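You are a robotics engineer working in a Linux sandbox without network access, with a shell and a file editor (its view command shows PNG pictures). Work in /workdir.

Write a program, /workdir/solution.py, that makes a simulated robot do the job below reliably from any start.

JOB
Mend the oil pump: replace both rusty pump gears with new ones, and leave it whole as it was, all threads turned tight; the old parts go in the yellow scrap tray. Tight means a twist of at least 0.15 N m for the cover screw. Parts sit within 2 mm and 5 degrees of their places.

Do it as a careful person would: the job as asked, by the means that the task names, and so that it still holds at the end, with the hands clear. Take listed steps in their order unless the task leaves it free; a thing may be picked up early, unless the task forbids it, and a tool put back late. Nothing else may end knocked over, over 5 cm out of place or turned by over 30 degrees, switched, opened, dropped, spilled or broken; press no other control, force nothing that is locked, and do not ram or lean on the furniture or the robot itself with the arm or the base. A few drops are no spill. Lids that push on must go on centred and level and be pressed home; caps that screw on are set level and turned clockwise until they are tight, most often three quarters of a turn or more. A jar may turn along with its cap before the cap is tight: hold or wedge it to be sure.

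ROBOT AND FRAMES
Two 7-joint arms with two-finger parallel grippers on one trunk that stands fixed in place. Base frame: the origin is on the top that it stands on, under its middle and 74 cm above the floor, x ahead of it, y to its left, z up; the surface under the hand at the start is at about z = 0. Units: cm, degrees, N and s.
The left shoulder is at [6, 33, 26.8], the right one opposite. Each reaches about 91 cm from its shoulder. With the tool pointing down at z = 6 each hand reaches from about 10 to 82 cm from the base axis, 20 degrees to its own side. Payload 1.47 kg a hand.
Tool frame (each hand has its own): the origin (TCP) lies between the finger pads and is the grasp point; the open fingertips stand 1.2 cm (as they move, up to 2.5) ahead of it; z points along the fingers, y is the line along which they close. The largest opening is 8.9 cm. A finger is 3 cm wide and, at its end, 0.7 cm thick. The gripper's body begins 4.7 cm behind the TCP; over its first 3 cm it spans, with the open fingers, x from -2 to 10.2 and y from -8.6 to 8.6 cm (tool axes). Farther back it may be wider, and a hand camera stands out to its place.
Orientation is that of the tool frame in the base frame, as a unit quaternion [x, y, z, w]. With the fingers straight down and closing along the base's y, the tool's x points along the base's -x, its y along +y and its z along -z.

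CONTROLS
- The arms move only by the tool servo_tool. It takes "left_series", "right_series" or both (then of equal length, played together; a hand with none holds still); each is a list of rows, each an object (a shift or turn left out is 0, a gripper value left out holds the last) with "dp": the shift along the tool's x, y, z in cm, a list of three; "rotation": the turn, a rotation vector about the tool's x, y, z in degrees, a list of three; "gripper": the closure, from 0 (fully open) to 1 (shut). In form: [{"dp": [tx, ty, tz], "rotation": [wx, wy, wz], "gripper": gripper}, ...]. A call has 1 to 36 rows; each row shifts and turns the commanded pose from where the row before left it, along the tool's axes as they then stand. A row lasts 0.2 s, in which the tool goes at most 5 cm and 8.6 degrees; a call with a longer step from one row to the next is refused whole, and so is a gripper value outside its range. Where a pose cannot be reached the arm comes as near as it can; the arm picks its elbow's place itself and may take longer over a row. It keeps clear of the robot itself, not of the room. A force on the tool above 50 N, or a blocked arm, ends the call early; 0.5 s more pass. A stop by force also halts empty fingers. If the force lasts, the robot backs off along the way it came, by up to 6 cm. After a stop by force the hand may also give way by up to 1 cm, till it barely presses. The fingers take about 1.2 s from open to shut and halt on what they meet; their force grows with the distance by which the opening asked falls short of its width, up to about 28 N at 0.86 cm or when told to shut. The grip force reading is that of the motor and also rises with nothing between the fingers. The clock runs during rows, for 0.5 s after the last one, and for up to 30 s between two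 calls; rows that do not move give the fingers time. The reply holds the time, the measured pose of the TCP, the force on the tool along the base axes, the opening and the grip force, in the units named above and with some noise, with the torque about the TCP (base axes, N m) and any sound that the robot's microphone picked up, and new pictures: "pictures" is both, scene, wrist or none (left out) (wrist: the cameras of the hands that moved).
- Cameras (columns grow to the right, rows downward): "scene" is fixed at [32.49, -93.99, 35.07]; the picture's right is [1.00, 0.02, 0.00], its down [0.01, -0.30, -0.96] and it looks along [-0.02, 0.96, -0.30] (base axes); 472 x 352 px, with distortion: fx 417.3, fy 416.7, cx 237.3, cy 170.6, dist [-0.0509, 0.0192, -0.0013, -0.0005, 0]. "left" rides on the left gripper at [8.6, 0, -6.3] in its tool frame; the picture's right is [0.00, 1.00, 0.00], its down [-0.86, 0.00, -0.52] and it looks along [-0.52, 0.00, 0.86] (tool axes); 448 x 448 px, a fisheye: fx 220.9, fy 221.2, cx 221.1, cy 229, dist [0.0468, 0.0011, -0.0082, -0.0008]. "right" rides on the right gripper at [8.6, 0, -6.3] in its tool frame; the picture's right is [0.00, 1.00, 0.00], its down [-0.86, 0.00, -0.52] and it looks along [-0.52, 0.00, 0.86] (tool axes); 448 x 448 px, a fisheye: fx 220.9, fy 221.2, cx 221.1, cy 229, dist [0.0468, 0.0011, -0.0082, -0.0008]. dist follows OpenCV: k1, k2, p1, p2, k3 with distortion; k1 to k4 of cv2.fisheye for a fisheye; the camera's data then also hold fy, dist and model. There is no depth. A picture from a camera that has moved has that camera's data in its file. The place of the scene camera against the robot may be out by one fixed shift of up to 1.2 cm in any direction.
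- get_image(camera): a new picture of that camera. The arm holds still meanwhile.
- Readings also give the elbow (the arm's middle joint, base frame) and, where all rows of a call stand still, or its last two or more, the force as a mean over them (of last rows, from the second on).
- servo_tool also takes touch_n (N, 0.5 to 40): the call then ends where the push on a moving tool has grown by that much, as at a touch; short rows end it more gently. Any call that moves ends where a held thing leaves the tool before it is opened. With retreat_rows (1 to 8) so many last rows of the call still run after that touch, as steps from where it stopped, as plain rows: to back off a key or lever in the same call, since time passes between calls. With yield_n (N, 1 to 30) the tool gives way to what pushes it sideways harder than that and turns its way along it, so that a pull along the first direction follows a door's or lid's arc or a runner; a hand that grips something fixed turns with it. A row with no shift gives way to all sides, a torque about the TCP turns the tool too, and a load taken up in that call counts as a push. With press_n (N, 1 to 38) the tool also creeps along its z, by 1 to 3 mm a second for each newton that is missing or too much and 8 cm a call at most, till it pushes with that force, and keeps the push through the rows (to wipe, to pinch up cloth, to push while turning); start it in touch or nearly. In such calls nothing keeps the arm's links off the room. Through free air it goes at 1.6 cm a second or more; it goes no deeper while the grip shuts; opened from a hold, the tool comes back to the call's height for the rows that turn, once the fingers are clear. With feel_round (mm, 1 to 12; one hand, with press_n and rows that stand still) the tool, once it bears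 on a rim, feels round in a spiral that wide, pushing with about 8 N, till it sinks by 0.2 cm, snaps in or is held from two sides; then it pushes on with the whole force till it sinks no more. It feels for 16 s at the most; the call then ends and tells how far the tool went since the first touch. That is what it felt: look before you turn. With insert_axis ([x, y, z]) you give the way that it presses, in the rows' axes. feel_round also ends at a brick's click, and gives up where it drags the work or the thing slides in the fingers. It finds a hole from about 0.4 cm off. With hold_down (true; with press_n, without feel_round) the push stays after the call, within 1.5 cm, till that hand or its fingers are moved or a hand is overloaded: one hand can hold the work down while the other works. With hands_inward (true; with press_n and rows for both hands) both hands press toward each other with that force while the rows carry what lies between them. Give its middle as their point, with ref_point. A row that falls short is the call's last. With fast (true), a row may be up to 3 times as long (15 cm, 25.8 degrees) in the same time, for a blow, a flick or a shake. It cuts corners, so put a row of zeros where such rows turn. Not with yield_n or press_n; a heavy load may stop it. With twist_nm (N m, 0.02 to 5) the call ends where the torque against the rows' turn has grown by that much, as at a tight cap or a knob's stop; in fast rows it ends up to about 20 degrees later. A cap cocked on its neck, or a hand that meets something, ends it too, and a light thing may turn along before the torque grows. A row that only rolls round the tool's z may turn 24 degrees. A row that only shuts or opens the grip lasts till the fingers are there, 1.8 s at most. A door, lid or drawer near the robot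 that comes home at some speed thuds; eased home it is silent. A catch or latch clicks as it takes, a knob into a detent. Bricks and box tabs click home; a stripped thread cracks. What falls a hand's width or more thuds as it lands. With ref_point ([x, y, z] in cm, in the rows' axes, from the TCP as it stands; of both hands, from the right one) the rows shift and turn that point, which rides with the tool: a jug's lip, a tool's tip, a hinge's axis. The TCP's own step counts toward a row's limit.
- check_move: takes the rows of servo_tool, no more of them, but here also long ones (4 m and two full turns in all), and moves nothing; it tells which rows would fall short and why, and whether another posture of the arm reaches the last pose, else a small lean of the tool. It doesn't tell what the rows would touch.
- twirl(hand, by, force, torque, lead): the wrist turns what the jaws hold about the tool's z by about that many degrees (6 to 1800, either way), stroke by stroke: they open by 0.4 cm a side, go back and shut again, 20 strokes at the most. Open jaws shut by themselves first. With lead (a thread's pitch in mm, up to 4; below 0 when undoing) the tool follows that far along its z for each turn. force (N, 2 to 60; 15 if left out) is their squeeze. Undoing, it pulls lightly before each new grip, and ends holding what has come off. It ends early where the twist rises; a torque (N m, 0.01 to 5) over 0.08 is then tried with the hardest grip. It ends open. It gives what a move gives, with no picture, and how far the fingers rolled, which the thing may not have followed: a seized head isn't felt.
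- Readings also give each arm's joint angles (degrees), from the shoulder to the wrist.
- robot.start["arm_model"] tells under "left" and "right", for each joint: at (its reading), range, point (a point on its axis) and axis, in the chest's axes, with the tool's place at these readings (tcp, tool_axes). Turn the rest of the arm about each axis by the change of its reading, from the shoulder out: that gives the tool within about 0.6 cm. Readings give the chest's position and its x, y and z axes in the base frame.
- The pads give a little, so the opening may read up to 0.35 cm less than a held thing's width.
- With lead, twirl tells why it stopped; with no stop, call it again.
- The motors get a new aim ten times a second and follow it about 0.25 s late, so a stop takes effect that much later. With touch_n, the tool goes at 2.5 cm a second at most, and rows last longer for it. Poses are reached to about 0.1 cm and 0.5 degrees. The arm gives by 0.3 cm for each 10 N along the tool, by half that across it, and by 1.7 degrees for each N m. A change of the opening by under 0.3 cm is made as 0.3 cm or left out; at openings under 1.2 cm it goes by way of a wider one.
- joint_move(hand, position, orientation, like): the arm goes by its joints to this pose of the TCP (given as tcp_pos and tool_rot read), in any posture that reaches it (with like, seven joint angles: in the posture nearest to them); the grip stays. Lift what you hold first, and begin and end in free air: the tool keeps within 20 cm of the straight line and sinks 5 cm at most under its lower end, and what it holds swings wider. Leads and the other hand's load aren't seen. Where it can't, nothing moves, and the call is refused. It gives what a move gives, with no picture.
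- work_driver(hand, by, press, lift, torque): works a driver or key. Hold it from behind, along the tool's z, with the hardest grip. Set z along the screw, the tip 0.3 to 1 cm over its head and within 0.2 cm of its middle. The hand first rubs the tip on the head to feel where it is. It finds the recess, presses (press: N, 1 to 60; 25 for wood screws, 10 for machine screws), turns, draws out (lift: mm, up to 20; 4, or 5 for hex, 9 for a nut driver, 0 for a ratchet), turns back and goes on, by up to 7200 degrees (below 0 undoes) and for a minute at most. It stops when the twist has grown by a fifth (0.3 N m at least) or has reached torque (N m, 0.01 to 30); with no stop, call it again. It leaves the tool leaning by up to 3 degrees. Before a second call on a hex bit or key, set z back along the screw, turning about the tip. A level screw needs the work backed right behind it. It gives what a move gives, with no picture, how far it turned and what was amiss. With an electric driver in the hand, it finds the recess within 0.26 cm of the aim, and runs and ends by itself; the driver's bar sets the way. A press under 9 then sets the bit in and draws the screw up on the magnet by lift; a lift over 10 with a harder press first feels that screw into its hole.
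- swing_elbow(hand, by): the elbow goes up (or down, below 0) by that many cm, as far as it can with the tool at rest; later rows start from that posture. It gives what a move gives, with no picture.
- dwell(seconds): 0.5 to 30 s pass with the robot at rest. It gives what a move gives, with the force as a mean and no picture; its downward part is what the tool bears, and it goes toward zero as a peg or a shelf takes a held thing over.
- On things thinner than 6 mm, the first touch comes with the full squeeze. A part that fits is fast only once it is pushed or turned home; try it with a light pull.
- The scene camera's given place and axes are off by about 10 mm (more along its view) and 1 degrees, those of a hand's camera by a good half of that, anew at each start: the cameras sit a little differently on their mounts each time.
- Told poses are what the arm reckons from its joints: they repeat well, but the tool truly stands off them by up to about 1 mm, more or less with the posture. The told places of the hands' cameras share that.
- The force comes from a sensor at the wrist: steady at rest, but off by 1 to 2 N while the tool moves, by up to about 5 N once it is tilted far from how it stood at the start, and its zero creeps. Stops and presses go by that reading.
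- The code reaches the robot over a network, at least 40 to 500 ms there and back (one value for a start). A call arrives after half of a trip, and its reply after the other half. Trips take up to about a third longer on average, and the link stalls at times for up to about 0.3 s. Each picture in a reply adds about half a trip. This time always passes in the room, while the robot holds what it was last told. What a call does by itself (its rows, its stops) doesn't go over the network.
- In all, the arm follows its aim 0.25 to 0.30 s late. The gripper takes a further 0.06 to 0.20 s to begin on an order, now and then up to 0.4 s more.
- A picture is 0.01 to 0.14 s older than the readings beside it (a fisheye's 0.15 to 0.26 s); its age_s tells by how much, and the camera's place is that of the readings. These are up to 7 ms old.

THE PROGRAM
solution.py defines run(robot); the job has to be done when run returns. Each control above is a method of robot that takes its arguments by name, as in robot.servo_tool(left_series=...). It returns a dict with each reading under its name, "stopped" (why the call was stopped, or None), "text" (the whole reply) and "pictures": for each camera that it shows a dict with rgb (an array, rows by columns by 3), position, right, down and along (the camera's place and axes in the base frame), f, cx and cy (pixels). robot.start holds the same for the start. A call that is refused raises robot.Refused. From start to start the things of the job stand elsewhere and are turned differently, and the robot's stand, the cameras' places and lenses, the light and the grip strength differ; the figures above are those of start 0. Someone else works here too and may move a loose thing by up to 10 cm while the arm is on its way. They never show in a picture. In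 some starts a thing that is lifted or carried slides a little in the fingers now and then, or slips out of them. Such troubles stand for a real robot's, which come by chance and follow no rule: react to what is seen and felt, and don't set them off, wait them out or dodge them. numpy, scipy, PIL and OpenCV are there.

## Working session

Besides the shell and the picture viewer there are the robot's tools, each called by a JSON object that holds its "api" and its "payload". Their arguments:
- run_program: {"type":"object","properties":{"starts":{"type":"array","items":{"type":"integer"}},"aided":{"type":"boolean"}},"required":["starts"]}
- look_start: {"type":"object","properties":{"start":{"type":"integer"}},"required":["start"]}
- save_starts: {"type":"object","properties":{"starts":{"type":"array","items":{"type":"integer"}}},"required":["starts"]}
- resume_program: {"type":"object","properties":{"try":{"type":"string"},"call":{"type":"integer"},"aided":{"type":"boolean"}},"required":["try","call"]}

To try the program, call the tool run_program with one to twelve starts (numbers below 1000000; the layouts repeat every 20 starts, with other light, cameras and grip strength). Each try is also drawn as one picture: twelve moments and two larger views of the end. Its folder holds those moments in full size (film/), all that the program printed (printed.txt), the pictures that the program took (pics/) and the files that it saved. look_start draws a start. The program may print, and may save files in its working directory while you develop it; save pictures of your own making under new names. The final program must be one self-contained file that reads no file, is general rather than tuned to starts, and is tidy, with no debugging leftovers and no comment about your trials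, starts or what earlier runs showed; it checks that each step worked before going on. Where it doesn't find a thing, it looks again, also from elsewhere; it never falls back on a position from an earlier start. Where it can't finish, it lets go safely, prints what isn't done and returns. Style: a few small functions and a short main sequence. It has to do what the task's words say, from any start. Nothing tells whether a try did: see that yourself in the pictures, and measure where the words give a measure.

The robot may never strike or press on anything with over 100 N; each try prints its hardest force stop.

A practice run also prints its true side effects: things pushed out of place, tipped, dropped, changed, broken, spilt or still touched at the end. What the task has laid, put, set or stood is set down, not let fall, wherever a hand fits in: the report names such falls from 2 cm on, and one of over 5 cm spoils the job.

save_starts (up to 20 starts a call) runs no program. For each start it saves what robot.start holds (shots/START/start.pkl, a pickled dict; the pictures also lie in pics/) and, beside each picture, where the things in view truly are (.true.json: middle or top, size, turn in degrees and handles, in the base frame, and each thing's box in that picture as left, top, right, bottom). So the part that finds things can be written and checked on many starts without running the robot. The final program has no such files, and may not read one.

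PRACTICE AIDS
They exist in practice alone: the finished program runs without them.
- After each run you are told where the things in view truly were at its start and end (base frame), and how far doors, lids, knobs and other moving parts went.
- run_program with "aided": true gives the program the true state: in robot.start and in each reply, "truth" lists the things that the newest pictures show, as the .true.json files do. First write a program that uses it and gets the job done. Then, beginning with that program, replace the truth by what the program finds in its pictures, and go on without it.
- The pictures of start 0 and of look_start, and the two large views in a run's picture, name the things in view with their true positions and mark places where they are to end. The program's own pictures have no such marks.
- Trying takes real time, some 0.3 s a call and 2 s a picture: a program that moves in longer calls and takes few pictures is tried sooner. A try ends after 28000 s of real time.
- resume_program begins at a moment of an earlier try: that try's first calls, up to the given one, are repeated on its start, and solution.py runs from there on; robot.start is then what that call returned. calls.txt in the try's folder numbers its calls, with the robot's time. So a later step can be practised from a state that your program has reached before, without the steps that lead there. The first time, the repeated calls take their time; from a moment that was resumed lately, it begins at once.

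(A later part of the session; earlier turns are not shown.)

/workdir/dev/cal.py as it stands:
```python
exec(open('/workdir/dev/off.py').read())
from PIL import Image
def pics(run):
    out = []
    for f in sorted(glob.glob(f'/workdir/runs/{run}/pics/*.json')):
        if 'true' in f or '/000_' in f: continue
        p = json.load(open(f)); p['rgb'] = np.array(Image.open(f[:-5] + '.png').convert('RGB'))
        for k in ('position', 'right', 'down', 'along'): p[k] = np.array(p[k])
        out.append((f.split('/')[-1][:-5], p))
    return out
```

{"api": "run_program", "payload": {"starts": [312,313,314,315,316,317,318,319,320,321,322,323]}}

```text
start 312: the program ran to its end; ended at 850 s after 430 calls; force stops 0; side effects: none; picture: runs/049_start312/film.png
truly, at the start (base frame, cm): new pump gear middle [19.5, 3.5, 2.6], turned -90.0 degrees; new pump gear middle [37.2, -16.0, 2.6], turned -163.0 degrees; pump cover middle [27.2, -12.0, 6.1], turned -90.0 degrees; cover screw middle [23.7, -8.9, 5.4], turned -90.0 degrees; cover screw middle [30.7, -15.1, 5.4], turned -90.0 degrees; yellow scrap tray top [23.4, -45.4, 0.4], turned -88.0 degrees; red hex key middle [43.6, 12.3, 5.7], turned -76.0 degrees; leaflet middle [60.7, -9.8, 13.3], turned -90.0 degrees; yellow scrap tray middle [23.4, -45.4, 1.5], turned -88.0 degrees; gear board middle [39.5, 11.2, 1.6], turned -76.0 degrees
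truly, at the end (base frame, cm): new pump gear middle [27.2, -10.2, 3.7], turned -126.0 degrees; new pump gear middle [27.2, -13.8, 3.7], turned -145.0 degrees; pump cover middle [27.1, -12.1, 6.1], turned -90.0 degrees; cover screw middle [23.7, -8.9, 5.4], turned -15.0 degrees; cover screw middle [30.7, -15.1, 5.4], turned 6.0 degrees; rusty pump gear middle [23.7, -48.9, 3.0], turned -162.0 degrees; gudgeon pin middle [27.7, -102.0, 3.8], turned -90.0 degrees; pin board middle [30.5, -102.0, 2.4], turned -90.0 degrees; connecting rod middle [36.0, -113.0, 8.0], turned -90.0 degrees
lift_cover: a part did not come free

start 313: the program ran to its end; ended at 728 s after 388 calls; force stops 0; side effects: none; picture: runs/049_start313/film.png
truly, at the start (base frame, cm): new pump gear middle [14.8, 9.6, 2.6], turned -54.0 degrees; new pump gear middle [29.2, -1.3, 2.6], turned -64.0 degrees; pump cover middle [27.2, 8.0, 6.1], turned -90.0 degrees; cover screw middle [23.7, 11.1, 5.4], turned -90.0 degrees; cover screw middle [30.7, 4.9, 5.4], turned -90.0 degrees; yellow scrap tray top [20.2, -16.7, 0.4], turned -69.0 degrees; red hex key middle [35.5, 26.0, 5.7], turned -106.0 degrees; leaflet middle [54.2, 16.1, 13.3], turned -88.0 degrees; gear board middle [31.5, 27.1, 1.6], turned -106.0 degrees; yellow scrap tray middle [20.2, -16.7, 1.5], turned -69.0 degrees
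truly, at the end (base frame, cm): pump cover middle [27.2, 7.9, 6.1], turned -89.0 degrees; cover screw middle [23.7, 11.1, 5.4], turned 143.0 degrees; cover screw middle [30.7, 4.9, 5.4], turned 124.0 degrees; rusty pump gear middle [19.0, -13.4, 3.0], turned -94.0 degrees; rusty pump gear middle [21.4, -20.0, 3.0], turned -85.0 degrees; yellow scrap tray top [20.2, -16.7, 0.4], turned -69.0 degrees; connecting rod middle [36.0, -93.0, 8.0], turned -90.0 degrees; gudgeon pin middle [27.7, -82.0, 3.8], turned -90.0 degrees; new piston middle [24.0, -95.5, 2.4], turned -66.0 degrees; rod rack middle [36.0, -93.0, 5.1], turned -90.0 degrees; pin board middle [30.5, -82.0, 2.4], turned -90.0 degrees

start 314: the program ran to its end; ended at 880 s after 436 calls; force stops 0; side effects: none; picture: runs/049_start314/film.png
truly, at the start (base frame, cm): new pump gear middle [22.3, 6.0, 2.6], turned 175.0 degrees; new pump gear middle [38.6, -24.2, 2.6], turned -146.0 degrees; pump cover middle [27.2, -22.0, 6.1], turned -90.0 degrees; cover screw middle [23.7, -18.9, 5.4], turned -90.0 degrees; cover screw middle [30.7, -25.1, 5.4], turned -90.0 degrees; yellow scrap tray top [19.5, -52.2, 0.4], turned -86.0 degrees; red hex key middle [26.3, -3.0, 5.7], turned -77.0 degrees; gear board middle [22.2, -3.9, 1.6], turned -77.0 degrees; leaflet middle [59.5, -32.5, 13.3], turned -85.0 degrees; yellow scrap tray middle [19.5, -52.2, 1.5], turned -86.0 degrees
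truly, at the end (base frame, cm): new pump gear middle [27.2, -20.2, 3.7], turned 127.0 degrees; new pump gear middle [27.2, -23.8, 3.7], turned -143.0 degrees; pump cover middle [27.2, -22.1, 6.1], turned -89.0 degrees; cover screw middle [23.7, -18.9, 5.4], turned -1.0 degrees; rusty pump gear middle [19.4, -48.7, 3.0], turned -168.0 degrees; rusty pump gear middle [19.8, -55.7, 3.0], turned -147.0 degrees; gudgeon pin middle [27.7, -112.0, 3.8], turned -90.0 degrees
lift_cover: a part did not come free

start 315: the program ran to its end; ended at 1022 s after 499 calls; force stops 0; side effects: none; picture: runs/049_start315/film.png
truly, at the start (base frame, cm): new pump gear middle [10.8, -10.0, 2.6], turned -142.0 degrees; new pump gear middle [21.2, 18.0, 2.6], turned 161.0 degrees; pump cover middle [22.2, -17.0, 6.1], turned -90.0 degrees; cover screw middle [18.7, -13.9, 5.4], turned -90.0 degrees; cover screw middle [25.7, -20.1, 5.4], turned -90.0 degrees; yellow scrap tray top [27.9, -40.4, 0.4], turned -101.0 degrees; red hex key middle [41.2, -6.2, 5.7], turned -82.0 degrees; yellow scrap tray middle [27.9, -40.4, 1.5], turned -101.0 degrees; gear board middle [37.1, -6.7, 1.6], turned -82.0 degrees; leaflet middle [57.5, -14.3, 13.3], turned -93.0 degrees
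truly, at the end (base frame, cm): new pump gear middle [22.2, -18.8, 3.7], turned 180.0 degrees; new pump gear middle [22.2, -15.2, 3.7], turned 126.0 degrees; pump cover middle [22.2, -16.9, 6.1], turned -90.0 degrees; cover screw middle [18.7, -13.9, 5.4], turned -7.0 degrees; cover screw middle [25.7, -20.1, 5.4], turned 21.0 degrees; rusty pump gear middle [28.7, -37.0, 3.0], turned -152.0 degrees; rusty pump gear middle [27.2, -44.0, 3.0], turned -147.0 degrees; yellow scrap tray top [27.9, -40.4, 0.4], turned -101.0 degrees; gudgeon pin middle [22.7, -107.0, 3.8], turned -90.0 degrees; pin board middle [25.5, -107.0, 2.4], turned -90.0 degrees; connecting rod middle [31.0, -118.0, 8.0], turned -90.0 degrees
lift_cover: a part did not come free

start 316: the program ran to its end; ended at 1158 s after 640 calls; force stops 0; side effects: none; picture: runs/049_start316/film.png
truly, at the start (base frame, cm): new pump gear middle [18.6, 0.8, 2.6], turned 12.0 degrees; new pump gear middle [35.3, -7.3, 2.2], turned 154.0 degrees; pump cover middle [27.2, -17.0, 6.1], turned -90.0 degrees; cover screw middle [23.7, -13.9, 5.4], turned -90.0 degrees; cover screw middle [30.7, -20.1, 5.4], turned -90.0 degrees; yellow scrap tray top [27.6, -36.0, 0.4], turned -87.0 degrees; red hex key middle [43.4, -1.1, 5.7], turned -117.0 degrees; leaflet middle [64.6, -14.5, 13.3], turned -91.0 degrees; gear board middle [39.7, 0.8, 1.6], turned -117.0 degrees; yellow scrap tray middle [27.6, -36.0, 1.5], turned -87.0 degrees
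truly, at the end (base frame, cm): new pump gear middle [27.2, -15.2, 3.7], turned -54.0 degrees; new pump gear middle [27.2, -18.8, 3.7], turned 145.0 degrees; pump cover middle [27.2, -17.1, 6.1], turned -89.0 degrees; cover screw middle [23.7, -13.9, 5.4], turned 116.0 degrees; cover screw middle [30.7, -20.1, 5.4], turned 124.0 degrees; rusty pump gear middle [27.1, -31.3, 2.6], turned -148.0 degrees; rusty pump gear middle [27.9, -39.5, 3.0], turned -139.0 degrees; gudgeon pin middle [27.7, -107.0, 3.8], turned -90.0 degrees
scrap_gear: a part slipped out of the fingers
scrap_gear: a part slipped out of the fingers
fit_gear: a part slipped out of the fingers
fit_gear: the fingers did not get hold of a part

start 317: the program ran to its end; ended at 942 s after 463 calls; force stops 0; side effects: none; picture: runs/049_start317/film.png
truly, at the start (base frame, cm): new pump gear middle [17.4, 18.6, 2.6], turned 122.0 degrees; new pump gear middle [20.0, 32.4, 2.6], turned -124.0 degrees; pump cover middle [27.2, 8.0, 6.1], turned -90.0 degrees; cover screw middle [23.7, 11.1, 5.4], turned -90.0 degrees; cover screw middle [30.7, 4.9, 5.4], turned -90.0 degrees; yellow scrap tray top [29.9, -22.0, 0.4], turned -69.0 degrees; red hex key middle [42.4, 27.0, 5.7], turned -85.0 degrees; gear board middle [38.2, 26.6, 1.6], turned -85.0 degrees; leaflet middle [62.0, -0.8, 13.3], turned -90.0 degrees; yellow scrap tray middle [29.9, -22.0, 1.5], turned -69.0 degrees
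truly, at the end (base frame, cm): pump cover middle [27.2, 8.0, 6.1], turned -89.0 degrees; cover screw middle [23.7, 11.1, 5.4], turned 120.0 degrees; cover screw middle [30.7, 4.9, 5.4], turned 128.0 degrees; rusty pump gear middle [29.0, -18.8, 2.5], turned 163.0 degrees; rusty pump gear middle [31.1, -25.3, 3.0], turned -117.0 degrees; yellow scrap tray top [29.9, -22.0, 0.4], turned -69.0 degrees; connecting rod middle [36.0, -93.0, 8.0], turned -90.0 degrees; gudgeon pin middle [27.7, -82.0, 3.8], turned -90.0 degrees; new piston middle [24.0, -95.5, 2.4], turned -66.0 degrees; rod rack middle [36.0, -93.0, 5.1], turned -90.0 degrees; pin board middle [30.5, -82.0, 2.4], turned -90.0 degrees
scrap_gear: a part slipped out of the fingers

start 318: the program ran to its end; ended at 1331 s after 622 calls; force stops 0; side effects: none; picture: runs/049_start318/film.png
truly, at the start (base frame, cm): new pump gear middle [25.2, 21.6, 2.2], turned 148.0 degrees; new pump gear middle [23.3, -2.7, 2.6], turned -110.0 degrees; pump cover middle [27.2, -12.0, 6.1], turned -90.0 degrees; cover screw middle [23.7, -8.9, 5.4], turned -90.0 degrees; cover screw middle [30.7, -15.1, 5.4], turned -90.0 degrees; yellow scrap tray top [28.4, -40.0, 0.4], turned -126.0 degrees; leaflet middle [54.2, -5.5, 13.3], turned -94.0 degrees; yellow scrap tray middle [28.4, -40.0, 1.5], turned -126.0 degrees; red hex key middle [29.6, 11.3, 5.7], turned -102.0 degrees; gear board middle [25.5, 12.2, 1.6], turned -102.0 degrees
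truly, at the end (base frame, cm): new pump gear middle [27.2, -13.8, 3.7], turned 108.0 degrees; new pump gear middle [27.2, -10.2, 3.7], turned 17.0 degrees; pump cover middle [27.2, -11.9, 6.1], turned -90.0 degrees; cover screw middle [30.7, -15.1, 5.4], turned 134.0 degrees; rusty pump gear middle [30.5, -37.2, 3.0], turned -153.0 degrees; rusty pump gear middle [26.2, -42.9, 3.0], turned -148.0 degrees; yellow scrap tray top [28.4, -40.0, 0.4], turned -126.0 degrees; gudgeon pin middle [27.7, -102.0, 3.8], turned -90.0 degrees; pin board middle [30.5, -102.0, 2.4], turned -90.0 degrees; connecting rod middle [36.0, -113.0, 8.0], turned -90.0 degrees
fit_gear: the fingers did not get hold of a part

start 319: the program ran to its end; ended at 978 s after 470 calls; force stops 0; side effects: none; picture: runs/049_start319/film.png
truly, at the start (base frame, cm): new pump gear middle [15.1, 3.4, 2.6], turned -162.0 degrees; new pump gear middle [31.3, 1.1, 2.6], turned 33.0 degrees; pump cover middle [22.2, -7.0, 6.1], turned -90.0 degrees; cover screw middle [18.7, -3.9, 5.4], turned -90.0 degrees; cover screw middle [25.7, -10.1, 5.4], turned -90.0 degrees; yellow scrap tray top [25.3, -35.1, 0.4], turned -110.0 degrees; leaflet middle [47.8, 1.2, 13.3], turned -95.0 degrees; red hex key middle [28.9, 19.0, 5.7], turned -88.0 degrees; gear board middle [24.7, 18.9, 1.6], turned -88.0 degrees; yellow scrap tray middle [25.3, -35.1, 1.5], turned -110.0 degrees
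truly, at the end (base frame, cm): new pump gear middle [22.2, -8.8, 3.7], turned 1.0 degrees; new pump gear middle [22.2, -5.2, 3.7], turned 54.0 degrees; pump cover middle [22.2, -7.1, 6.1], turned -90.0 degrees; cover screw middle [18.7, -3.9, 5.4], turned 109.0 degrees; cover screw middle [25.7, -10.1, 5.4], turned 123.0 degrees; rusty pump gear middle [26.5, -31.9, 3.0], turned -153.0 degrees; rusty pump gear middle [24.0, -38.5, 3.0], turned -146.0 degrees; yellow scrap tray top [25.3, -35.1, 0.4], turned -110.0 degrees; gudgeon pin middle [22.7, -97.0, 3.8], turned -90.0 degrees; connecting rod middle [31.0, -108.0, 8.0], turned -90.0 degrees; pin board middle [25.5, -97.0, 2.4], turned -90.0 degrees; rod rack middle [31.0, -108.0, 5.1], turned -90.0 degrees; new piston middle [19.0, -110.5, 2.4], turned -66.0 degrees
fit_gear: the fingers did not get hold of a part

start 320: the program ran to its end; ended at 842 s after 416 calls; force stops 0; side effects: none; picture: runs/049_start320/film.png
truly, at the start (base frame, cm): new pump gear middle [19.2, 23.2, 2.6], turned 179.0 degrees; new pump gear middle [19.8, -0.7, 2.6], turned 132.0 degrees; pump cover middle [27.2, -12.0, 6.1], turned -90.0 degrees; cover screw middle [23.7, -8.9, 5.4], turned -90.0 degrees; cover screw middle [30.7, -15.1, 5.4], turned -90.0 degrees; yellow scrap tray top [28.1, -35.9, 0.4], turned -52.0 degrees; red hex key middle [24.8, 15.6, 5.7], turned -63.0 degrees; yellow scrap tray middle [28.1, -35.9, 1.5], turned -52.0 degrees; leaflet middle [58.1, -21.6, 13.3], turned -71.0 degrees; gear board middle [21.0, 13.7, 1.6], turned -63.0 degrees
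truly, at the end (base frame, cm): new pump gear middle [27.2, -13.8, 3.7], turned 144.0 degrees; new pump gear middle [27.2, -10.2, 3.7], turned 126.0 degrees; pump cover middle [27.2, -12.0, 6.1], turned -90.0 degrees; cover screw middle [23.7, -8.9, 5.4], turned 124.0 degrees; cover screw middle [30.7, -15.1, 5.4], turned 112.0 degrees; rusty pump gear middle [26.1, -33.1, 3.0], turned -138.0 degrees; rusty pump gear middle [30.2, -38.6, 3.0], turned -132.0 degrees; yellow scrap tray top [28.1, -35.9, 0.4], turned -52.0 degrees; gudgeon pin middle [27.7, -102.0, 3.8], turned -90.0 degrees; pin board middle [30.5, -102.0, 2.4], turned -90.0 degrees; connecting rod middle [36.0, -113.0, 8.0], turned -90.0 degrees

start 321: the program ran to its end; ended at 843 s after 431 calls; force stops 0; side effects: none; picture: runs/049_start321/film.png
truly, at the start (base frame, cm): new pump gear middle [10.4, 17.2, 2.6], turned 26.0 degrees; new pump gear middle [35.3, 12.9, 2.6], turned -86.0 degrees; pump cover middle [22.2, 13.0, 6.1], turned -90.0 degrees; cover screw middle [18.7, 16.1, 5.4], turned -90.0 degrees; cover screw middle [25.7, 9.9, 5.4], turned -90.0 degrees; yellow scrap tray top [24.5, -14.5, 0.4], turned -98.0 degrees; leaflet middle [59.3, 16.2, 13.3], turned -87.0 degrees; red hex key middle [43.1, 31.1, 5.7], turned -93.0 degrees; gear board middle [38.9, 31.3, 1.6], turned -93.0 degrees; yellow scrap tray middle [24.5, -14.5, 1.5], turned -98.0 degrees
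truly, at the end (base frame, cm): pump cover middle [22.2, 12.9, 6.1], turned -90.0 degrees; cover screw middle [18.7, 16.1, 5.4], turned 124.0 degrees; cover screw middle [25.7, 9.9, 5.4], turned 107.0 degrees; rusty pump gear middle [25.1, -11.2, 3.0], turned -107.0 degrees; rusty pump gear middle [24.1, -18.0, 3.0], turned -88.0 degrees; connecting rod middle [31.0, -88.0, 8.0], turned -90.0 degrees; new piston middle [19.0, -90.5, 2.4], turned -66.0 degrees; gudgeon pin middle [22.7, -77.0, 3.8], turned -90.0 degrees; rod rack middle [31.0, -88.0, 5.1], turned -90.0 degrees; pin board middle [25.5, -77.0, 2.4], turned -90.0 degrees

start 322: the program ran to its end; ended at 896 s after 400 calls; force stops 0; side effects: none; picture: runs/049_start322/film.png
truly, at the start (base frame, cm): new pump gear middle [18.6, 29.2, 2.6], turned -150.0 degrees; new pump gear middle [27.5, 18.7, 2.6], turned -151.0 degrees; pump cover middle [27.2, 28.0, 6.1], turned -90.0 degrees; cover screw middle [23.7, 31.1, 5.4], turned -90.0 degrees; cover screw middle [30.7, 24.9, 5.4], turned -90.0 degrees; yellow scrap tray top [20.9, -5.4, 0.4], turned -118.0 degrees; red hex key middle [25.2, 48.0, 5.7], turned -62.0 degrees; leaflet middle [50.0, 35.6, 13.3], turned -93.0 degrees; gear board middle [21.5, 46.0, 1.6], turned -62.0 degrees; yellow scrap tray middle [20.9, -5.4, 1.5], turned -118.0 degrees
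truly, at the end (base frame, cm): pump cover middle [27.2, 28.0, 6.1], turned -90.0 degrees; cover screw middle [23.7, 31.1, 5.4], turned 122.0 degrees; cover screw middle [30.7, 24.9, 5.4], turned 119.0 degrees; rusty pump gear middle [22.6, -2.3, 3.0], turned -153.0 degrees; rusty pump gear middle [19.2, -8.5, 3.0], turned -133.0 degrees; yellow scrap tray top [20.9, -5.4, 0.4], turned -118.0 degrees; connecting rod middle [36.0, -73.0, 8.0], turned -90.0 degrees; new piston middle [24.0, -75.5, 2.4], turned -66.0 degrees; rod rack middle [36.0, -73.0, 5.1], turned -90.0 degrees

start 323: the program ran to its end; ended at 903 s after 395 calls; force stops 0; side effects: none; picture: runs/049_start323/film.png
truly, at the start (base frame, cm): new pump gear middle [32.1, 8.2, 2.6], turned -170.0 degrees; new pump gear middle [12.8, 7.8, 2.6], turned -130.0 degrees; pump cover middle [22.2, 13.0, 6.1], turned -90.0 degrees; cover screw middle [18.7, 16.1, 5.4], turned -90.0 degrees; cover screw middle [25.7, 9.9, 5.4], turned -90.0 degrees; yellow scrap tray top [14.8, -14.8, 0.4], turned -115.0 degrees; red hex key middle [35.0, 33.1, 5.7], turned -128.0 degrees; leaflet middle [54.1, 5.2, 13.3], turned -94.0 degrees; gear board middle [31.7, 35.6, 1.6], turned -128.0 degrees; yellow scrap tray middle [14.8, -14.8, 1.5], turned -115.0 degrees
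truly, at the end (base frame, cm): pump cover middle [22.1, 13.0, 6.1], turned -89.0 degrees; cover screw middle [18.7, 16.1, 5.4], turned 110.0 degrees; cover screw middle [25.7, 9.9, 5.4], turned 100.0 degrees; rusty pump gear middle [16.3, -11.6, 3.0], turned -92.0 degrees; rusty pump gear middle [13.3, -18.1, 3.0], turned -71.0 degrees; connecting rod middle [31.0, -88.0, 8.0], turned -90.0 degrees; new piston middle [19.0, -90.5, 2.4], turned -66.0 degrees; gudgeon pin middle [22.7, -77.0, 3.8], turned -90.0 degrees; rod rack middle [31.0, -88.0, 5.1], turned -90.0 degrees; pin board middle [25.5, -77.0, 2.4], turned -90.0 degrees
```

```bash
cd /workdir && cmp solution.py dev/final_v3.py && echo same && wc -l solution.py && cat dev/verify.py && python3 dev/verify.py 049
```

```text
same
1525 solution.py
exec(open('/workdir/dev/cal.py').read())
import os
tiles = []
for d in sorted(glob.glob(f'/workdir/runs/{sys.argv[1]}_*'), key=lambda d: int(d.split('start')[1])):
    run = os.path.basename(d); n = int(run.split('start')[1])
    T = {t['name']: np.array(t['centre'][:2]) for t in ALLT[n % 20] if 'centre' in t}
    T.setdefault('yellow scrap tray', np.array({3: (14.8, -14.8), 9: (21.9, -21.3)}.get(n % 20, (0, 0))))
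    ps = pics(run)[::-1]; C = T['pump cover']; col = []
    def pump_ok(v): return all(locate([v], gear_model(HOUSING_TOP), C + s, 1.3, .1, TEETH, .5).score > .42 for s in SHAFTS)
    for xy, z, half, near, ok in ((C, HOUSING_TOP, 5.5, 9, pump_ok), (T['yellow scrap tray'], 3, 11, 14, lambda v: True), (T['red hex key'], 9, 9, 14, lambda v: True)):
        v = next((v for v in (View(p, np.zeros(6)) for _, p in ps if apart(p['position'][:2], xy) < near) if ok(v)), None)
        col.append(overlay(v, Model(z, half, None, []), Pose(xy), half, 150, False)[:150, :150] if v else np.zeros((150, 150, 3), np.uint8))
    t = np.ascontiguousarray(np.hstack(col)); cv2.putText(t, str(n), (2, 16), 0, .6, (255, 0, 0), 2); tiles.append(t)
tiles += [tiles[0] * 0] * (-len(tiles) % 3)
cv2.imwrite('/tmp/m.png', np.vstack([np.hstack(tiles[i:i + 3]) for i in range(0, len(tiles), 3)])[..., ::-1])
```

View /tmp/m.png

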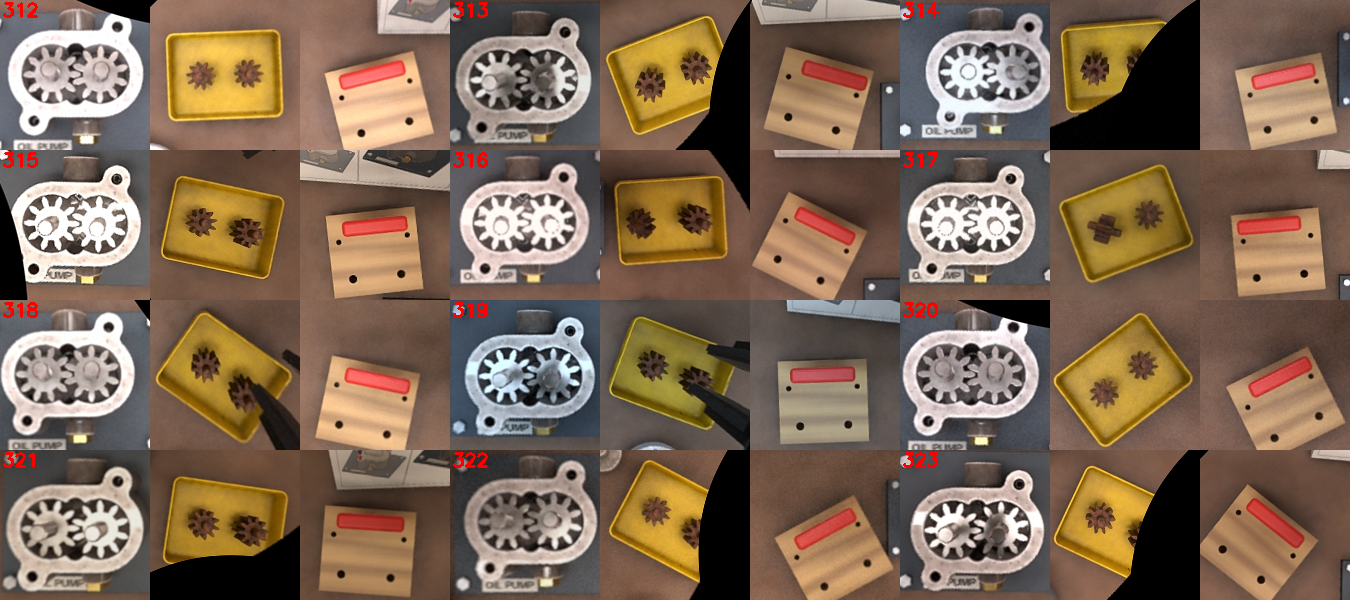

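{"api": "run_program", "payload": {"starts": [324,325,326,327,328,329,330,331,332,333,334,335]}}

```text
start 324: the program ran to its end; ended at 754 s after 379 calls; force stops 0; side effects: none; picture: runs/050_start324/film.png
truly, at the start (base frame, cm): new pump gear middle [38.8, -7.2, 2.6], turned 97.0 degrees; new pump gear middle [32.1, -1.4, 2.6], turned 52.0 degrees; pump cover middle [27.2, -12.0, 6.1], turned -90.0 degrees; cover screw middle [23.7, -8.9, 5.4], turned -90.0 degrees; cover screw middle [30.7, -15.1, 5.4], turned -90.0 degrees; yellow scrap tray top [40.8, -42.1, 0.4], turned -109.0 degrees; yellow scrap tray middle [40.8, -42.1, 1.5], turned -109.0 degrees; red hex key middle [24.6, 10.8, 5.7], turned -111.0 degrees; leaflet middle [62.1, -22.5, 13.3], turned -89.0 degrees; gear board middle [20.6, 12.3, 1.6], turned -111.0 degrees
truly, at the end (base frame, cm): new pump gear middle [27.2, -13.8, 3.7], turned 108.0 degrees; new pump gear middle [27.2, -10.2, 3.7], turned 54.0 degrees; pump cover middle [27.2, -12.0, 6.1], turned -90.0 degrees; cover screw middle [23.7, -8.9, 5.4], turned -150.0 degrees; cover screw middle [30.7, -15.1, 5.4], turned 130.0 degrees; rusty pump gear middle [42.1, -38.8, 3.0], turned -138.0 degrees; rusty pump gear middle [39.6, -45.4, 3.0], turned -132.0 degrees; gudgeon pin middle [27.7, -102.0, 3.8], turned -90.0 degrees; pin board middle [30.5, -102.0, 2.4], turned -90.0 degrees; connecting rod middle [36.0, -113.0, 8.0], turned -90.0 degrees
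scrap_gear: a part slipped out of the fingers

start 325: the program ran to its end; ended at 761 s after 368 calls; force stops 0; side effects: none; picture: runs/050_start325/film.png
truly, at the start (base frame, cm): new pump gear middle [15.0, -0.3, 2.6], turned 42.0 degrees; new pump gear middle [30.2, 19.6, 2.6], turned 159.0 degrees; pump cover middle [27.2, -12.0, 6.1], turned -90.0 degrees; cover screw middle [23.7, -8.9, 5.4], turned -90.0 degrees; cover screw middle [30.7, -15.1, 5.4], turned -90.0 degrees; yellow scrap tray top [37.2, -35.8, 0.4], turned -67.0 degrees; red hex key middle [43.2, 5.1, 5.7], turned -106.0 degrees; gear board middle [39.2, 6.3, 1.6], turned -106.0 degrees; leaflet middle [61.3, -8.5, 13.3], turned -89.0 degrees; yellow scrap tray middle [37.2, -35.8, 1.5], turned -67.0 degrees
truly, at the end (base frame, cm): new pump gear middle [27.2, -13.8, 3.7], turned 0.0 degrees; new pump gear middle [27.2, -10.2, 3.7], turned 127.0 degrees; pump cover middle [27.2, -12.0, 6.1], turned -90.0 degrees; cover screw middle [23.7, -8.9, 5.4], turned 122.0 degrees; cover screw middle [30.7, -15.1, 5.4], turned 128.0 degrees; rusty pump gear middle [36.0, -32.5, 3.0], turned -142.0 degrees; rusty pump gear middle [38.5, -39.1, 3.0], turned -132.0 degrees; yellow scrap tray top [37.2, -35.8, 0.4], turned -67.0 degrees; gudgeon pin middle [27.7, -102.0, 3.8], turned -90.0 degrees; pin board middle [30.5, -102.0, 2.4], turned -90.0 degrees; connecting rod middle [36.0, -113.0, 8.0], turned -90.0 degrees

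start 326: the program ran to its end; ended at 787 s after 362 calls; force stops 0; side effects: none; picture: runs/050_start326/film.png
truly, at the start (base frame, cm): new pump gear middle [6.7, 9.5, 2.6], turned 24.0 degrees; new pump gear middle [29.4, -0.6, 2.6], turned 6.0 degrees; pump cover middle [17.2, -12.0, 6.1], turned -90.0 degrees; cover screw middle [20.7, -15.1, 5.4], turned -90.0 degrees; yellow scrap tray top [30.0, -43.9, 0.4], turned -88.0 degrees; leaflet middle [56.8, -10.8, 13.3], turned -90.0 degrees; red hex key middle [31.5, 9.6, 5.7], turned -89.0 degrees; yellow scrap tray middle [30.0, -43.9, 1.5], turned -88.0 degrees; gear board middle [27.3, 9.6, 1.6], turned -89.0 degrees
truly, at the end (base frame, cm): new pump gear middle [17.2, -13.8, 3.7], turned 0.0 degrees; new pump gear middle [17.2, -10.2, 3.7], turned 18.0 degrees; pump cover middle [17.2, -12.0, 6.1], turned -90.0 degrees; cover screw middle [13.7, -8.9, 5.4], turned 124.0 degrees; cover screw middle [20.7, -15.1, 5.4], turned 120.0 degrees; rusty pump gear middle [29.8, -40.4, 3.0], turned -168.0 degrees; rusty pump gear middle [30.0, -47.4, 3.0], turned -162.0 degrees; yellow scrap tray top [30.0, -43.9, 0.4], turned -88.0 degrees; gudgeon pin middle [17.7, -102.0, 3.8], turned -90.0 degrees; connecting rod middle [26.0, -113.0, 8.0], turned -90.0 degrees; pin board middle [20.5, -102.0, 2.4], turned -90.0 degrees; rod rack middle [26.0, -113.0, 5.1], turned -90.0 degrees

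start 327: the program ran to its end; ended at 730 s after 369 calls; force stops 0; side effects: none; picture: runs/050_start327/film.png
truly, at the start (base frame, cm): new pump gear middle [27.1, -12.6, 2.6], turned 50.0 degrees; new pump gear middle [31.8, -27.9, 2.6], turned 125.0 degrees; pump cover middle [22.2, -22.0, 6.1], turned -90.0 degrees; cover screw middle [18.7, -18.9, 5.4], turned -90.0 degrees; cover screw middle [25.7, -25.1, 5.4], turned -90.0 degrees; yellow scrap tray top [31.8, -43.6, 0.4], turned -109.0 degrees; leaflet middle [57.3, -28.1, 13.3], turned -98.0 degrees; yellow scrap tray middle [31.8, -43.6, 1.5], turned -109.0 degrees; red hex key middle [23.3, 3.8, 5.7], turned -61.0 degrees; gear board middle [19.6, 1.7, 1.6], turned -61.0 degrees
truly, at the end (base frame, cm): new pump gear middle [22.2, -23.8, 3.7], turned 36.0 degrees; pump cover middle [22.2, -22.0, 6.1], turned -90.0 degrees; cover screw middle [18.7, -18.9, 5.4], turned 119.0 degrees; rusty pump gear middle [33.2, -40.2, 3.0], turned -136.0 degrees; rusty pump gear middle [30.6, -47.0, 3.0], turned -131.0 degrees; gudgeon pin middle [22.7, -112.0, 3.8], turned -90.0 degrees

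start 328: the program ran to its end; ended at 664 s after 363 calls; force stops 0; side effects: none; picture: runs/050_start328/film.png
truly, at the start (base frame, cm): new pump gear middle [37.1, -20.2, 2.6], turned -155.0 degrees; new pump gear middle [15.7, -5.6, 2.6], turned 161.0 degrees; pump cover middle [27.2, -22.0, 6.1], turned -90.0 degrees; cover screw middle [23.7, -18.9, 5.4], turned -90.0 degrees; cover screw middle [30.7, -25.1, 5.4], turned -90.0 degrees; yellow scrap tray top [19.4, -52.9, 0.4], turned -84.0 degrees; red hex key middle [34.8, -3.6, 5.7], turned -84.0 degrees; gear board middle [30.6, -4.1, 1.6], turned -84.0 degrees; leaflet middle [61.0, -22.5, 13.3], turned -84.0 degrees; yellow scrap tray middle [19.4, -52.9, 1.5], turned -84.0 degrees
truly, at the end (base frame, cm): new pump gear middle [27.2, -20.2, 3.7], turned -162.0 degrees; new pump gear middle [27.2, -23.8, 3.7], turned 108.0 degrees; pump cover middle [27.2, -22.0, 6.1], turned -90.0 degrees; cover screw middle [23.7, -18.9, 5.4], turned 115.0 degrees; cover screw middle [30.7, -25.1, 5.4], turned 124.0 degrees; gudgeon pin middle [27.7, -112.0, 3.8], turned -90.0 degrees

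start 329: the program ran to its end; ended at 1031 s after 489 calls; force stops 0; side effects: none; picture: runs/050_start329/film.png
truly, at the start (base frame, cm): new pump gear middle [35.6, 17.4, 2.1], turned -53.0 degrees; new pump gear middle [26.5, 42.8, 2.6], turned 31.0 degrees; pump cover middle [27.2, 8.0, 6.1], turned -90.0 degrees; cover screw middle [23.7, 11.1, 5.4], turned -90.0 degrees; cover screw middle [30.7, 4.9, 5.4], turned -90.0 degrees; yellow scrap tray top [21.9, -21.3, 0.4], turned -120.0 degrees; red hex key middle [39.2, 26.7, 5.7], turned -101.0 degrees; leaflet middle [64.5, 2.6, 13.3], turned -92.0 degrees; gear board middle [35.1, 27.5, 1.6], turned -101.0 degrees; yellow scrap tray middle [21.9, -21.3, 1.5], turned -120.0 degrees
truly, at the end (base frame, cm): pump cover middle [27.2, 8.0, 6.1], turned -89.0 degrees; cover screw middle [23.7, 11.1, 5.4], turned 120.0 degrees; cover screw middle [30.7, 4.9, 5.4], turned 108.0 degrees; rusty pump gear middle [23.6, -18.3, 3.0], turned -107.0 degrees; connecting rod middle [36.0, -93.0, 8.0], turned -90.0 degrees; gudgeon pin middle [27.7, -82.0, 3.8], turned -90.0 degrees; new piston middle [24.0, -95.5, 2.4], turned -66.0 degrees; rod rack middle [36.0, -93.0, 5.1], turned -90.0 degrees; pin board middle [30.5, -82.0, 2.4], turned -90.0 degrees

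start 330: the program ran to its end; ended at 918 s after 452 calls; force stops 0; side effects: none; picture: runs/050_start330/film.png
truly, at the start (base frame, cm): new pump gear middle [19.5, -5.2, 2.6], turned -85.0 degrees; new pump gear middle [28.2, 9.7, 2.6], turned 64.0 degrees; pump cover middle [27.2, -22.0, 6.1], turned -90.0 degrees; cover screw middle [23.7, -18.9, 5.4], turned -90.0 degrees; cover screw middle [30.7, -25.1, 5.4], turned -90.0 degrees; yellow scrap tray top [28.4, -45.0, 0.4], turned -53.0 degrees; red hex key middle [41.7, -0.7, 5.7], turned -90.0 degrees; leaflet middle [57.3, -11.2, 13.3], turned -95.0 degrees; gear board middle [37.5, -0.7, 1.6], turned -90.0 degrees; yellow scrap tray middle [28.4, -45.0, 1.5], turned -53.0 degrees
truly, at the end (base frame, cm): new pump gear middle [27.2, -20.2, 3.7], turned -126.0 degrees; new pump gear middle [27.2, -23.8, 3.7], turned 37.0 degrees; pump cover middle [27.2, -21.9, 6.1], turned -89.0 degrees; cover screw middle [23.7, -18.9, 5.4], turned 2.0 degrees; rusty pump gear middle [26.2, -42.2, 3.0], turned -152.0 degrees; rusty pump gear middle [30.5, -48.1, 3.0], turned -85.0 degrees; yellow scrap tray top [28.4, -45.0, 0.4], turned -53.0 degrees; gudgeon pin middle [27.7, -112.0, 3.8], turned -90.0 degrees
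lift_cover: a part did not come free

start 331: the program ran to its end; ended at 865 s after 445 calls; force stops 0; side effects: none; picture: runs/050_start331/film.png
truly, at the start (base frame, cm): new pump gear middle [26.2, 4.9, 2.2], turned -29.0 degrees; new pump gear middle [33.5, -12.3, 2.6], turned 78.0 degrees; pump cover middle [22.2, -12.0, 6.1], turned -90.0 degrees; cover screw middle [18.7, -8.9, 5.4], turned -90.0 degrees; cover screw middle [25.7, -15.1, 5.4], turned -90.0 degrees; yellow scrap tray top [31.6, -40.9, 0.4], turned -70.0 degrees; leaflet middle [52.8, -24.5, 13.3], turned -92.0 degrees; yellow scrap tray middle [31.6, -40.9, 1.5], turned -70.0 degrees; red hex key middle [25.4, 14.2, 5.7], turned -78.0 degrees; gear board middle [21.3, 13.3, 1.6], turned -78.0 degrees
truly, at the end (base frame, cm): new pump gear middle [22.2, -13.8, 3.7], turned -36.0 degrees; new pump gear middle [22.2, -10.2, 3.7], turned 90.0 degrees; pump cover middle [22.2, -12.0, 6.1], turned -90.0 degrees; cover screw middle [18.7, -8.9, 5.4], turned 111.0 degrees; cover screw middle [25.7, -15.1, 5.4], turned 110.0 degrees; rusty pump gear middle [30.5, -37.7, 3.0], turned -152.0 degrees; rusty pump gear middle [32.8, -44.3, 3.0], turned -147.0 degrees; yellow scrap tray top [31.6, -40.9, 0.4], turned -70.0 degrees; gudgeon pin middle [22.7, -102.0, 3.8], turned -90.0 degrees; connecting rod middle [31.0, -113.0, 8.0], turned -90.0 degrees; pin board middle [25.5, -102.0, 2.4], turned -90.0 degrees
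fit_cover: a part slipped out of the fingers

start 332: the program ran to its end; ended at 712 s after 356 calls; force stops 0; side effects: none; picture: runs/050_start332/film.png
truly, at the start (base frame, cm): new pump gear middle [19.5, 3.5, 2.6], turned -90.0 degrees; new pump gear middle [37.2, -16.0, 2.6], turned -163.0 degrees; pump cover middle [27.2, -12.0, 6.1], turned -90.0 degrees; cover screw middle [23.7, -8.9, 5.4], turned -90.0 degrees; cover screw middle [30.7, -15.1, 5.4], turned -90.0 degrees; yellow scrap tray top [23.4, -45.4, 0.4], turned -88.0 degrees; red hex key middle [43.6, 12.3, 5.7], turned -76.0 degrees; leaflet middle [60.7, -9.8, 13.3], turned -90.0 degrees; yellow scrap tray middle [23.4, -45.4, 1.5], turned -88.0 degrees; gear board middle [39.5, 11.2, 1.6], turned -76.0 degrees
truly, at the end (base frame, cm): new pump gear middle [27.2, -10.2, 3.7], turned -126.0 degrees; new pump gear middle [27.2, -13.8, 3.7], turned -145.0 degrees; pump cover middle [27.2, -12.0, 6.1], turned -90.0 degrees; cover screw middle [23.7, -8.9, 5.4], turned 125.0 degrees; cover screw middle [30.7, -15.1, 5.4], turned 134.0 degrees; rusty pump gear middle [23.3, -42.0, 3.0], turned -168.0 degrees; rusty pump gear middle [23.6, -48.9, 3.0], turned 140.0 degrees; yellow scrap tray top [23.4, -45.4, 0.4], turned -88.0 degrees; gudgeon pin middle [27.7, -102.0, 3.8], turned -90.0 degrees; pin board middle [30.5, -102.0, 2.4], turned -90.0 degrees; connecting rod middle [36.0, -113.0, 8.0], turned -90.0 degrees

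start 333: the program ran to its end; ended at 774 s after 415 calls; force stops 0; side effects: none; picture: runs/050_start333/film.png
truly, at the start (base frame, cm): new pump gear middle [14.8, 9.6, 2.6], turned -54.0 degrees; new pump gear middle [29.2, -1.3, 2.6], turned -64.0 degrees; pump cover middle [27.2, 8.0, 6.1], turned -90.0 degrees; cover screw middle [23.7, 11.1, 5.4], turned -90.0 degrees; cover screw middle [30.7, 4.9, 5.4], turned -90.0 degrees; yellow scrap tray top [20.2, -16.7, 0.4], turned -69.0 degrees; red hex key middle [35.5, 26.0, 5.7], turned -106.0 degrees; leaflet middle [54.2, 16.1, 13.3], turned -88.0 degrees; gear board middle [31.5, 27.1, 1.6], turned -106.0 degrees; yellow scrap tray middle [20.2, -16.7, 1.5], turned -69.0 degrees
truly, at the end (base frame, cm): new pump gear middle [27.2, 9.8, 3.7], turned -18.0 degrees; new pump gear middle [27.2, 6.2, 3.7], turned -71.0 degrees; pump cover middle [27.3, 8.0, 6.1], turned -90.0 degrees; cover screw middle [23.7, 11.1, 5.4], turned 96.0 degrees; cover screw middle [30.7, 4.9, 5.4], turned 92.0 degrees; rusty pump gear middle [19.1, -13.3, 3.0], turned -94.0 degrees; rusty pump gear middle [21.5, -20.0, 3.0], turned -87.0 degrees; yellow scrap tray top [20.2, -16.7, 0.4], turned -69.0 degrees; connecting rod middle [36.0, -93.0, 8.0], turned -90.0 degrees; gudgeon pin middle [27.7, -82.0, 3.8], turned -90.0 degrees; new piston middle [24.0, -95.5, 2.4], turned -66.0 degrees; rod rack middle [36.0, -93.0, 5.1], turned -90.0 degrees; pin board middle [30.5, -82.0, 2.4], turned -90.0 degrees

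start 334: the program ran to its end; ended at 1016 s after 476 calls; force stops 0; side effects: none; picture: runs/050_start334/film.png
truly, at the start (base frame, cm): new pump gear middle [22.3, 6.0, 2.6], turned 175.0 degrees; new pump gear middle [38.6, -24.2, 2.6], turned -146.0 degrees; pump cover middle [27.2, -22.0, 6.1], turned -90.0 degrees; cover screw middle [23.7, -18.9, 5.4], turned -90.0 degrees; cover screw middle [30.7, -25.1, 5.4], turned -90.0 degrees; yellow scrap tray top [19.5, -52.2, 0.4], turned -86.0 degrees; red hex key middle [26.3, -3.0, 5.7], turned -77.0 degrees; gear board middle [22.2, -3.9, 1.6], turned -77.0 degrees; leaflet middle [59.5, -32.5, 13.3], turned -85.0 degrees; yellow scrap tray middle [19.5, -52.2, 1.5], turned -86.0 degrees
truly, at the end (base frame, cm): new pump gear middle [27.2, -20.2, 3.7], turned 125.0 degrees; new pump gear middle [27.2, -23.8, 3.7], turned 179.0 degrees; pump cover middle [27.2, -22.1, 6.1], turned -91.0 degrees; cover screw middle [23.7, -18.9, 5.4], turned 121.0 degrees; cover screw middle [30.7, -25.1, 5.4], turned 120.0 degrees; rusty pump gear middle [19.4, -48.6, 3.0], turned -168.0 degrees; rusty pump gear middle [19.9, -55.7, 3.0], turned -148.0 degrees; gudgeon pin middle [27.7, -112.0, 3.8], turned -90.0 degrees
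fit_gear: the fingers did not get hold of a part

start 335: the program ran to its end; ended at 1286 s after 719 calls; force stops 0; side effects: none; picture: runs/050_start335/film.png
truly, at the start (base frame, cm): new pump gear middle [10.8, -10.0, 2.6], turned -142.0 degrees; new pump gear middle [21.2, 18.0, 2.6], turned 161.0 degrees; pump cover middle [22.2, -17.0, 6.1], turned -90.0 degrees; cover screw middle [18.7, -13.9, 5.4], turned -90.0 degrees; cover screw middle [25.7, -20.1, 5.4], turned -90.0 degrees; yellow scrap tray top [27.9, -40.4, 0.4], turned -101.0 degrees; red hex key middle [41.2, -6.2, 5.7], turned -82.0 degrees; yellow scrap tray middle [27.9, -40.4, 1.5], turned -101.0 degrees; gear board middle [37.1, -6.7, 1.6], turned -82.0 degrees; leaflet middle [57.5, -14.3, 13.3], turned -93.0 degrees
truly, at the end (base frame, cm): new pump gear middle [22.2, -15.2, 3.7], turned -162.0 degrees; new pump gear middle [22.2, -18.8, 3.7], turned 180.0 degrees; pump cover middle [22.2, -17.0, 6.1], turned -90.0 degrees; cover screw middle [18.7, -13.9, 5.4], turned 123.0 degrees; cover screw middle [25.7, -20.1, 5.4], turned 125.0 degrees; rusty pump gear middle [28.6, -37.0, 3.0], turned -153.0 degrees; rusty pump gear middle [27.3, -43.8, 3.0], turned -147.0 degrees; yellow scrap tray top [27.9, -40.4, 0.4], turned -101.0 degrees; gudgeon pin middle [22.7, -107.0, 3.8], turned -90.0 degrees; pin board middle [25.5, -107.0, 2.4], turned -90.0 degrees; connecting rod middle [31.0, -118.0, 8.0], turned -90.0 degrees
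fit_gear: a part slipped out of the fingers
```

```bash
cd /workdir && python3 dev/verify.py 050; ls runs/050_start330; cat dev/lg; cat dev/sum; grep -n "work_driver" runs/050_start330/calls.txt | cut -c1-260; echo; grep -n "work_driver" runs/050_start324/calls.txt | cut -c1-260; grep -n "work_driver" solution.py
```

```text
calls.txt
film
film.png
pics
printed.txt
solution.py
#!/bin/sh
# usage: lg RUN PATTERN BEFORE AFTER [MAXCOUNT] : compact log excerpt (ALL=1 keeps plain moves, checks and locates)
X="= choose\|= free_spot\|= use\|^ *[0-9.]* #[0-9]* pic [a-z]*$\|None$"
[ -z "$ALL" ] && X="$X\|#[0-9]* check \|! choose\|#[0-9]* [lr] [0-9]* \[.*Tz [-0-9.]* *$\|= lower\|^ File\|^ *~\|^ *\^"
[ -n "$NL" ] && X="$X\|= locate"
sed -e 's/ stopped in row \([0-9]*\) ([a-z]* hand): \(.\{18\}\).*/ STOP\1 \2/' -e "s/{'touch_n': \([0-9]*\)}/t\1/" -e 's/ J7 [-0-9.]* Q [^]]*]//' -e 's/servo //' -e 's/  */ /g' /workdir/runs/$1/log.txt | grep -v "$X" | grep -m ${5:-1} -B $3 -A $4 -- "$2" | cut -c1-${W:-170} | sed 's/^ *[0-9.]* //'
#!/bin/sh
# usage: sum RUN : one-line outline of each start's log
for d in /workdir/runs/$1_*; do echo "== $(basename $d)"; sed -e 's/^ *[0-9.]* #\([0-9]*\) */\1 /' $d/log.txt | grep -v "! choose" | grep -E "^[0-9]+ (DROP|MISS|! (persist|${2:-tighten_screw|return_key|lift_cover|fit_cover|scrap_gear|fit_gear|run_in_screw}) |> (lay_key|stand_key|snatch|shift_gear|fetch_stray|turn_over|insert_screw|feel_on_housing) |< find )" | grep -v "let go')" | sed -e 's/Trouble//' -e 's/ arr(24,)//' -e 's/^\([0-9]* > [a-z_]* *[A-Z_]*\) .*/\1/' -e 's/  */ /g' -e 's/< find P/F/' | cut -c1-60 | tr '\n' '|' | cut -c1-${W:-900}; echo; done
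435:435 863.4 s work_driver
441:441 893.6 s work_driver

362:362 698.2 s work_driver
368:368 727.8 s work_driver
1250:    hand.readings = hand.robot.work_driver(hand=hand.side, by=2200, press=10, lift=5, torque=.35)
```

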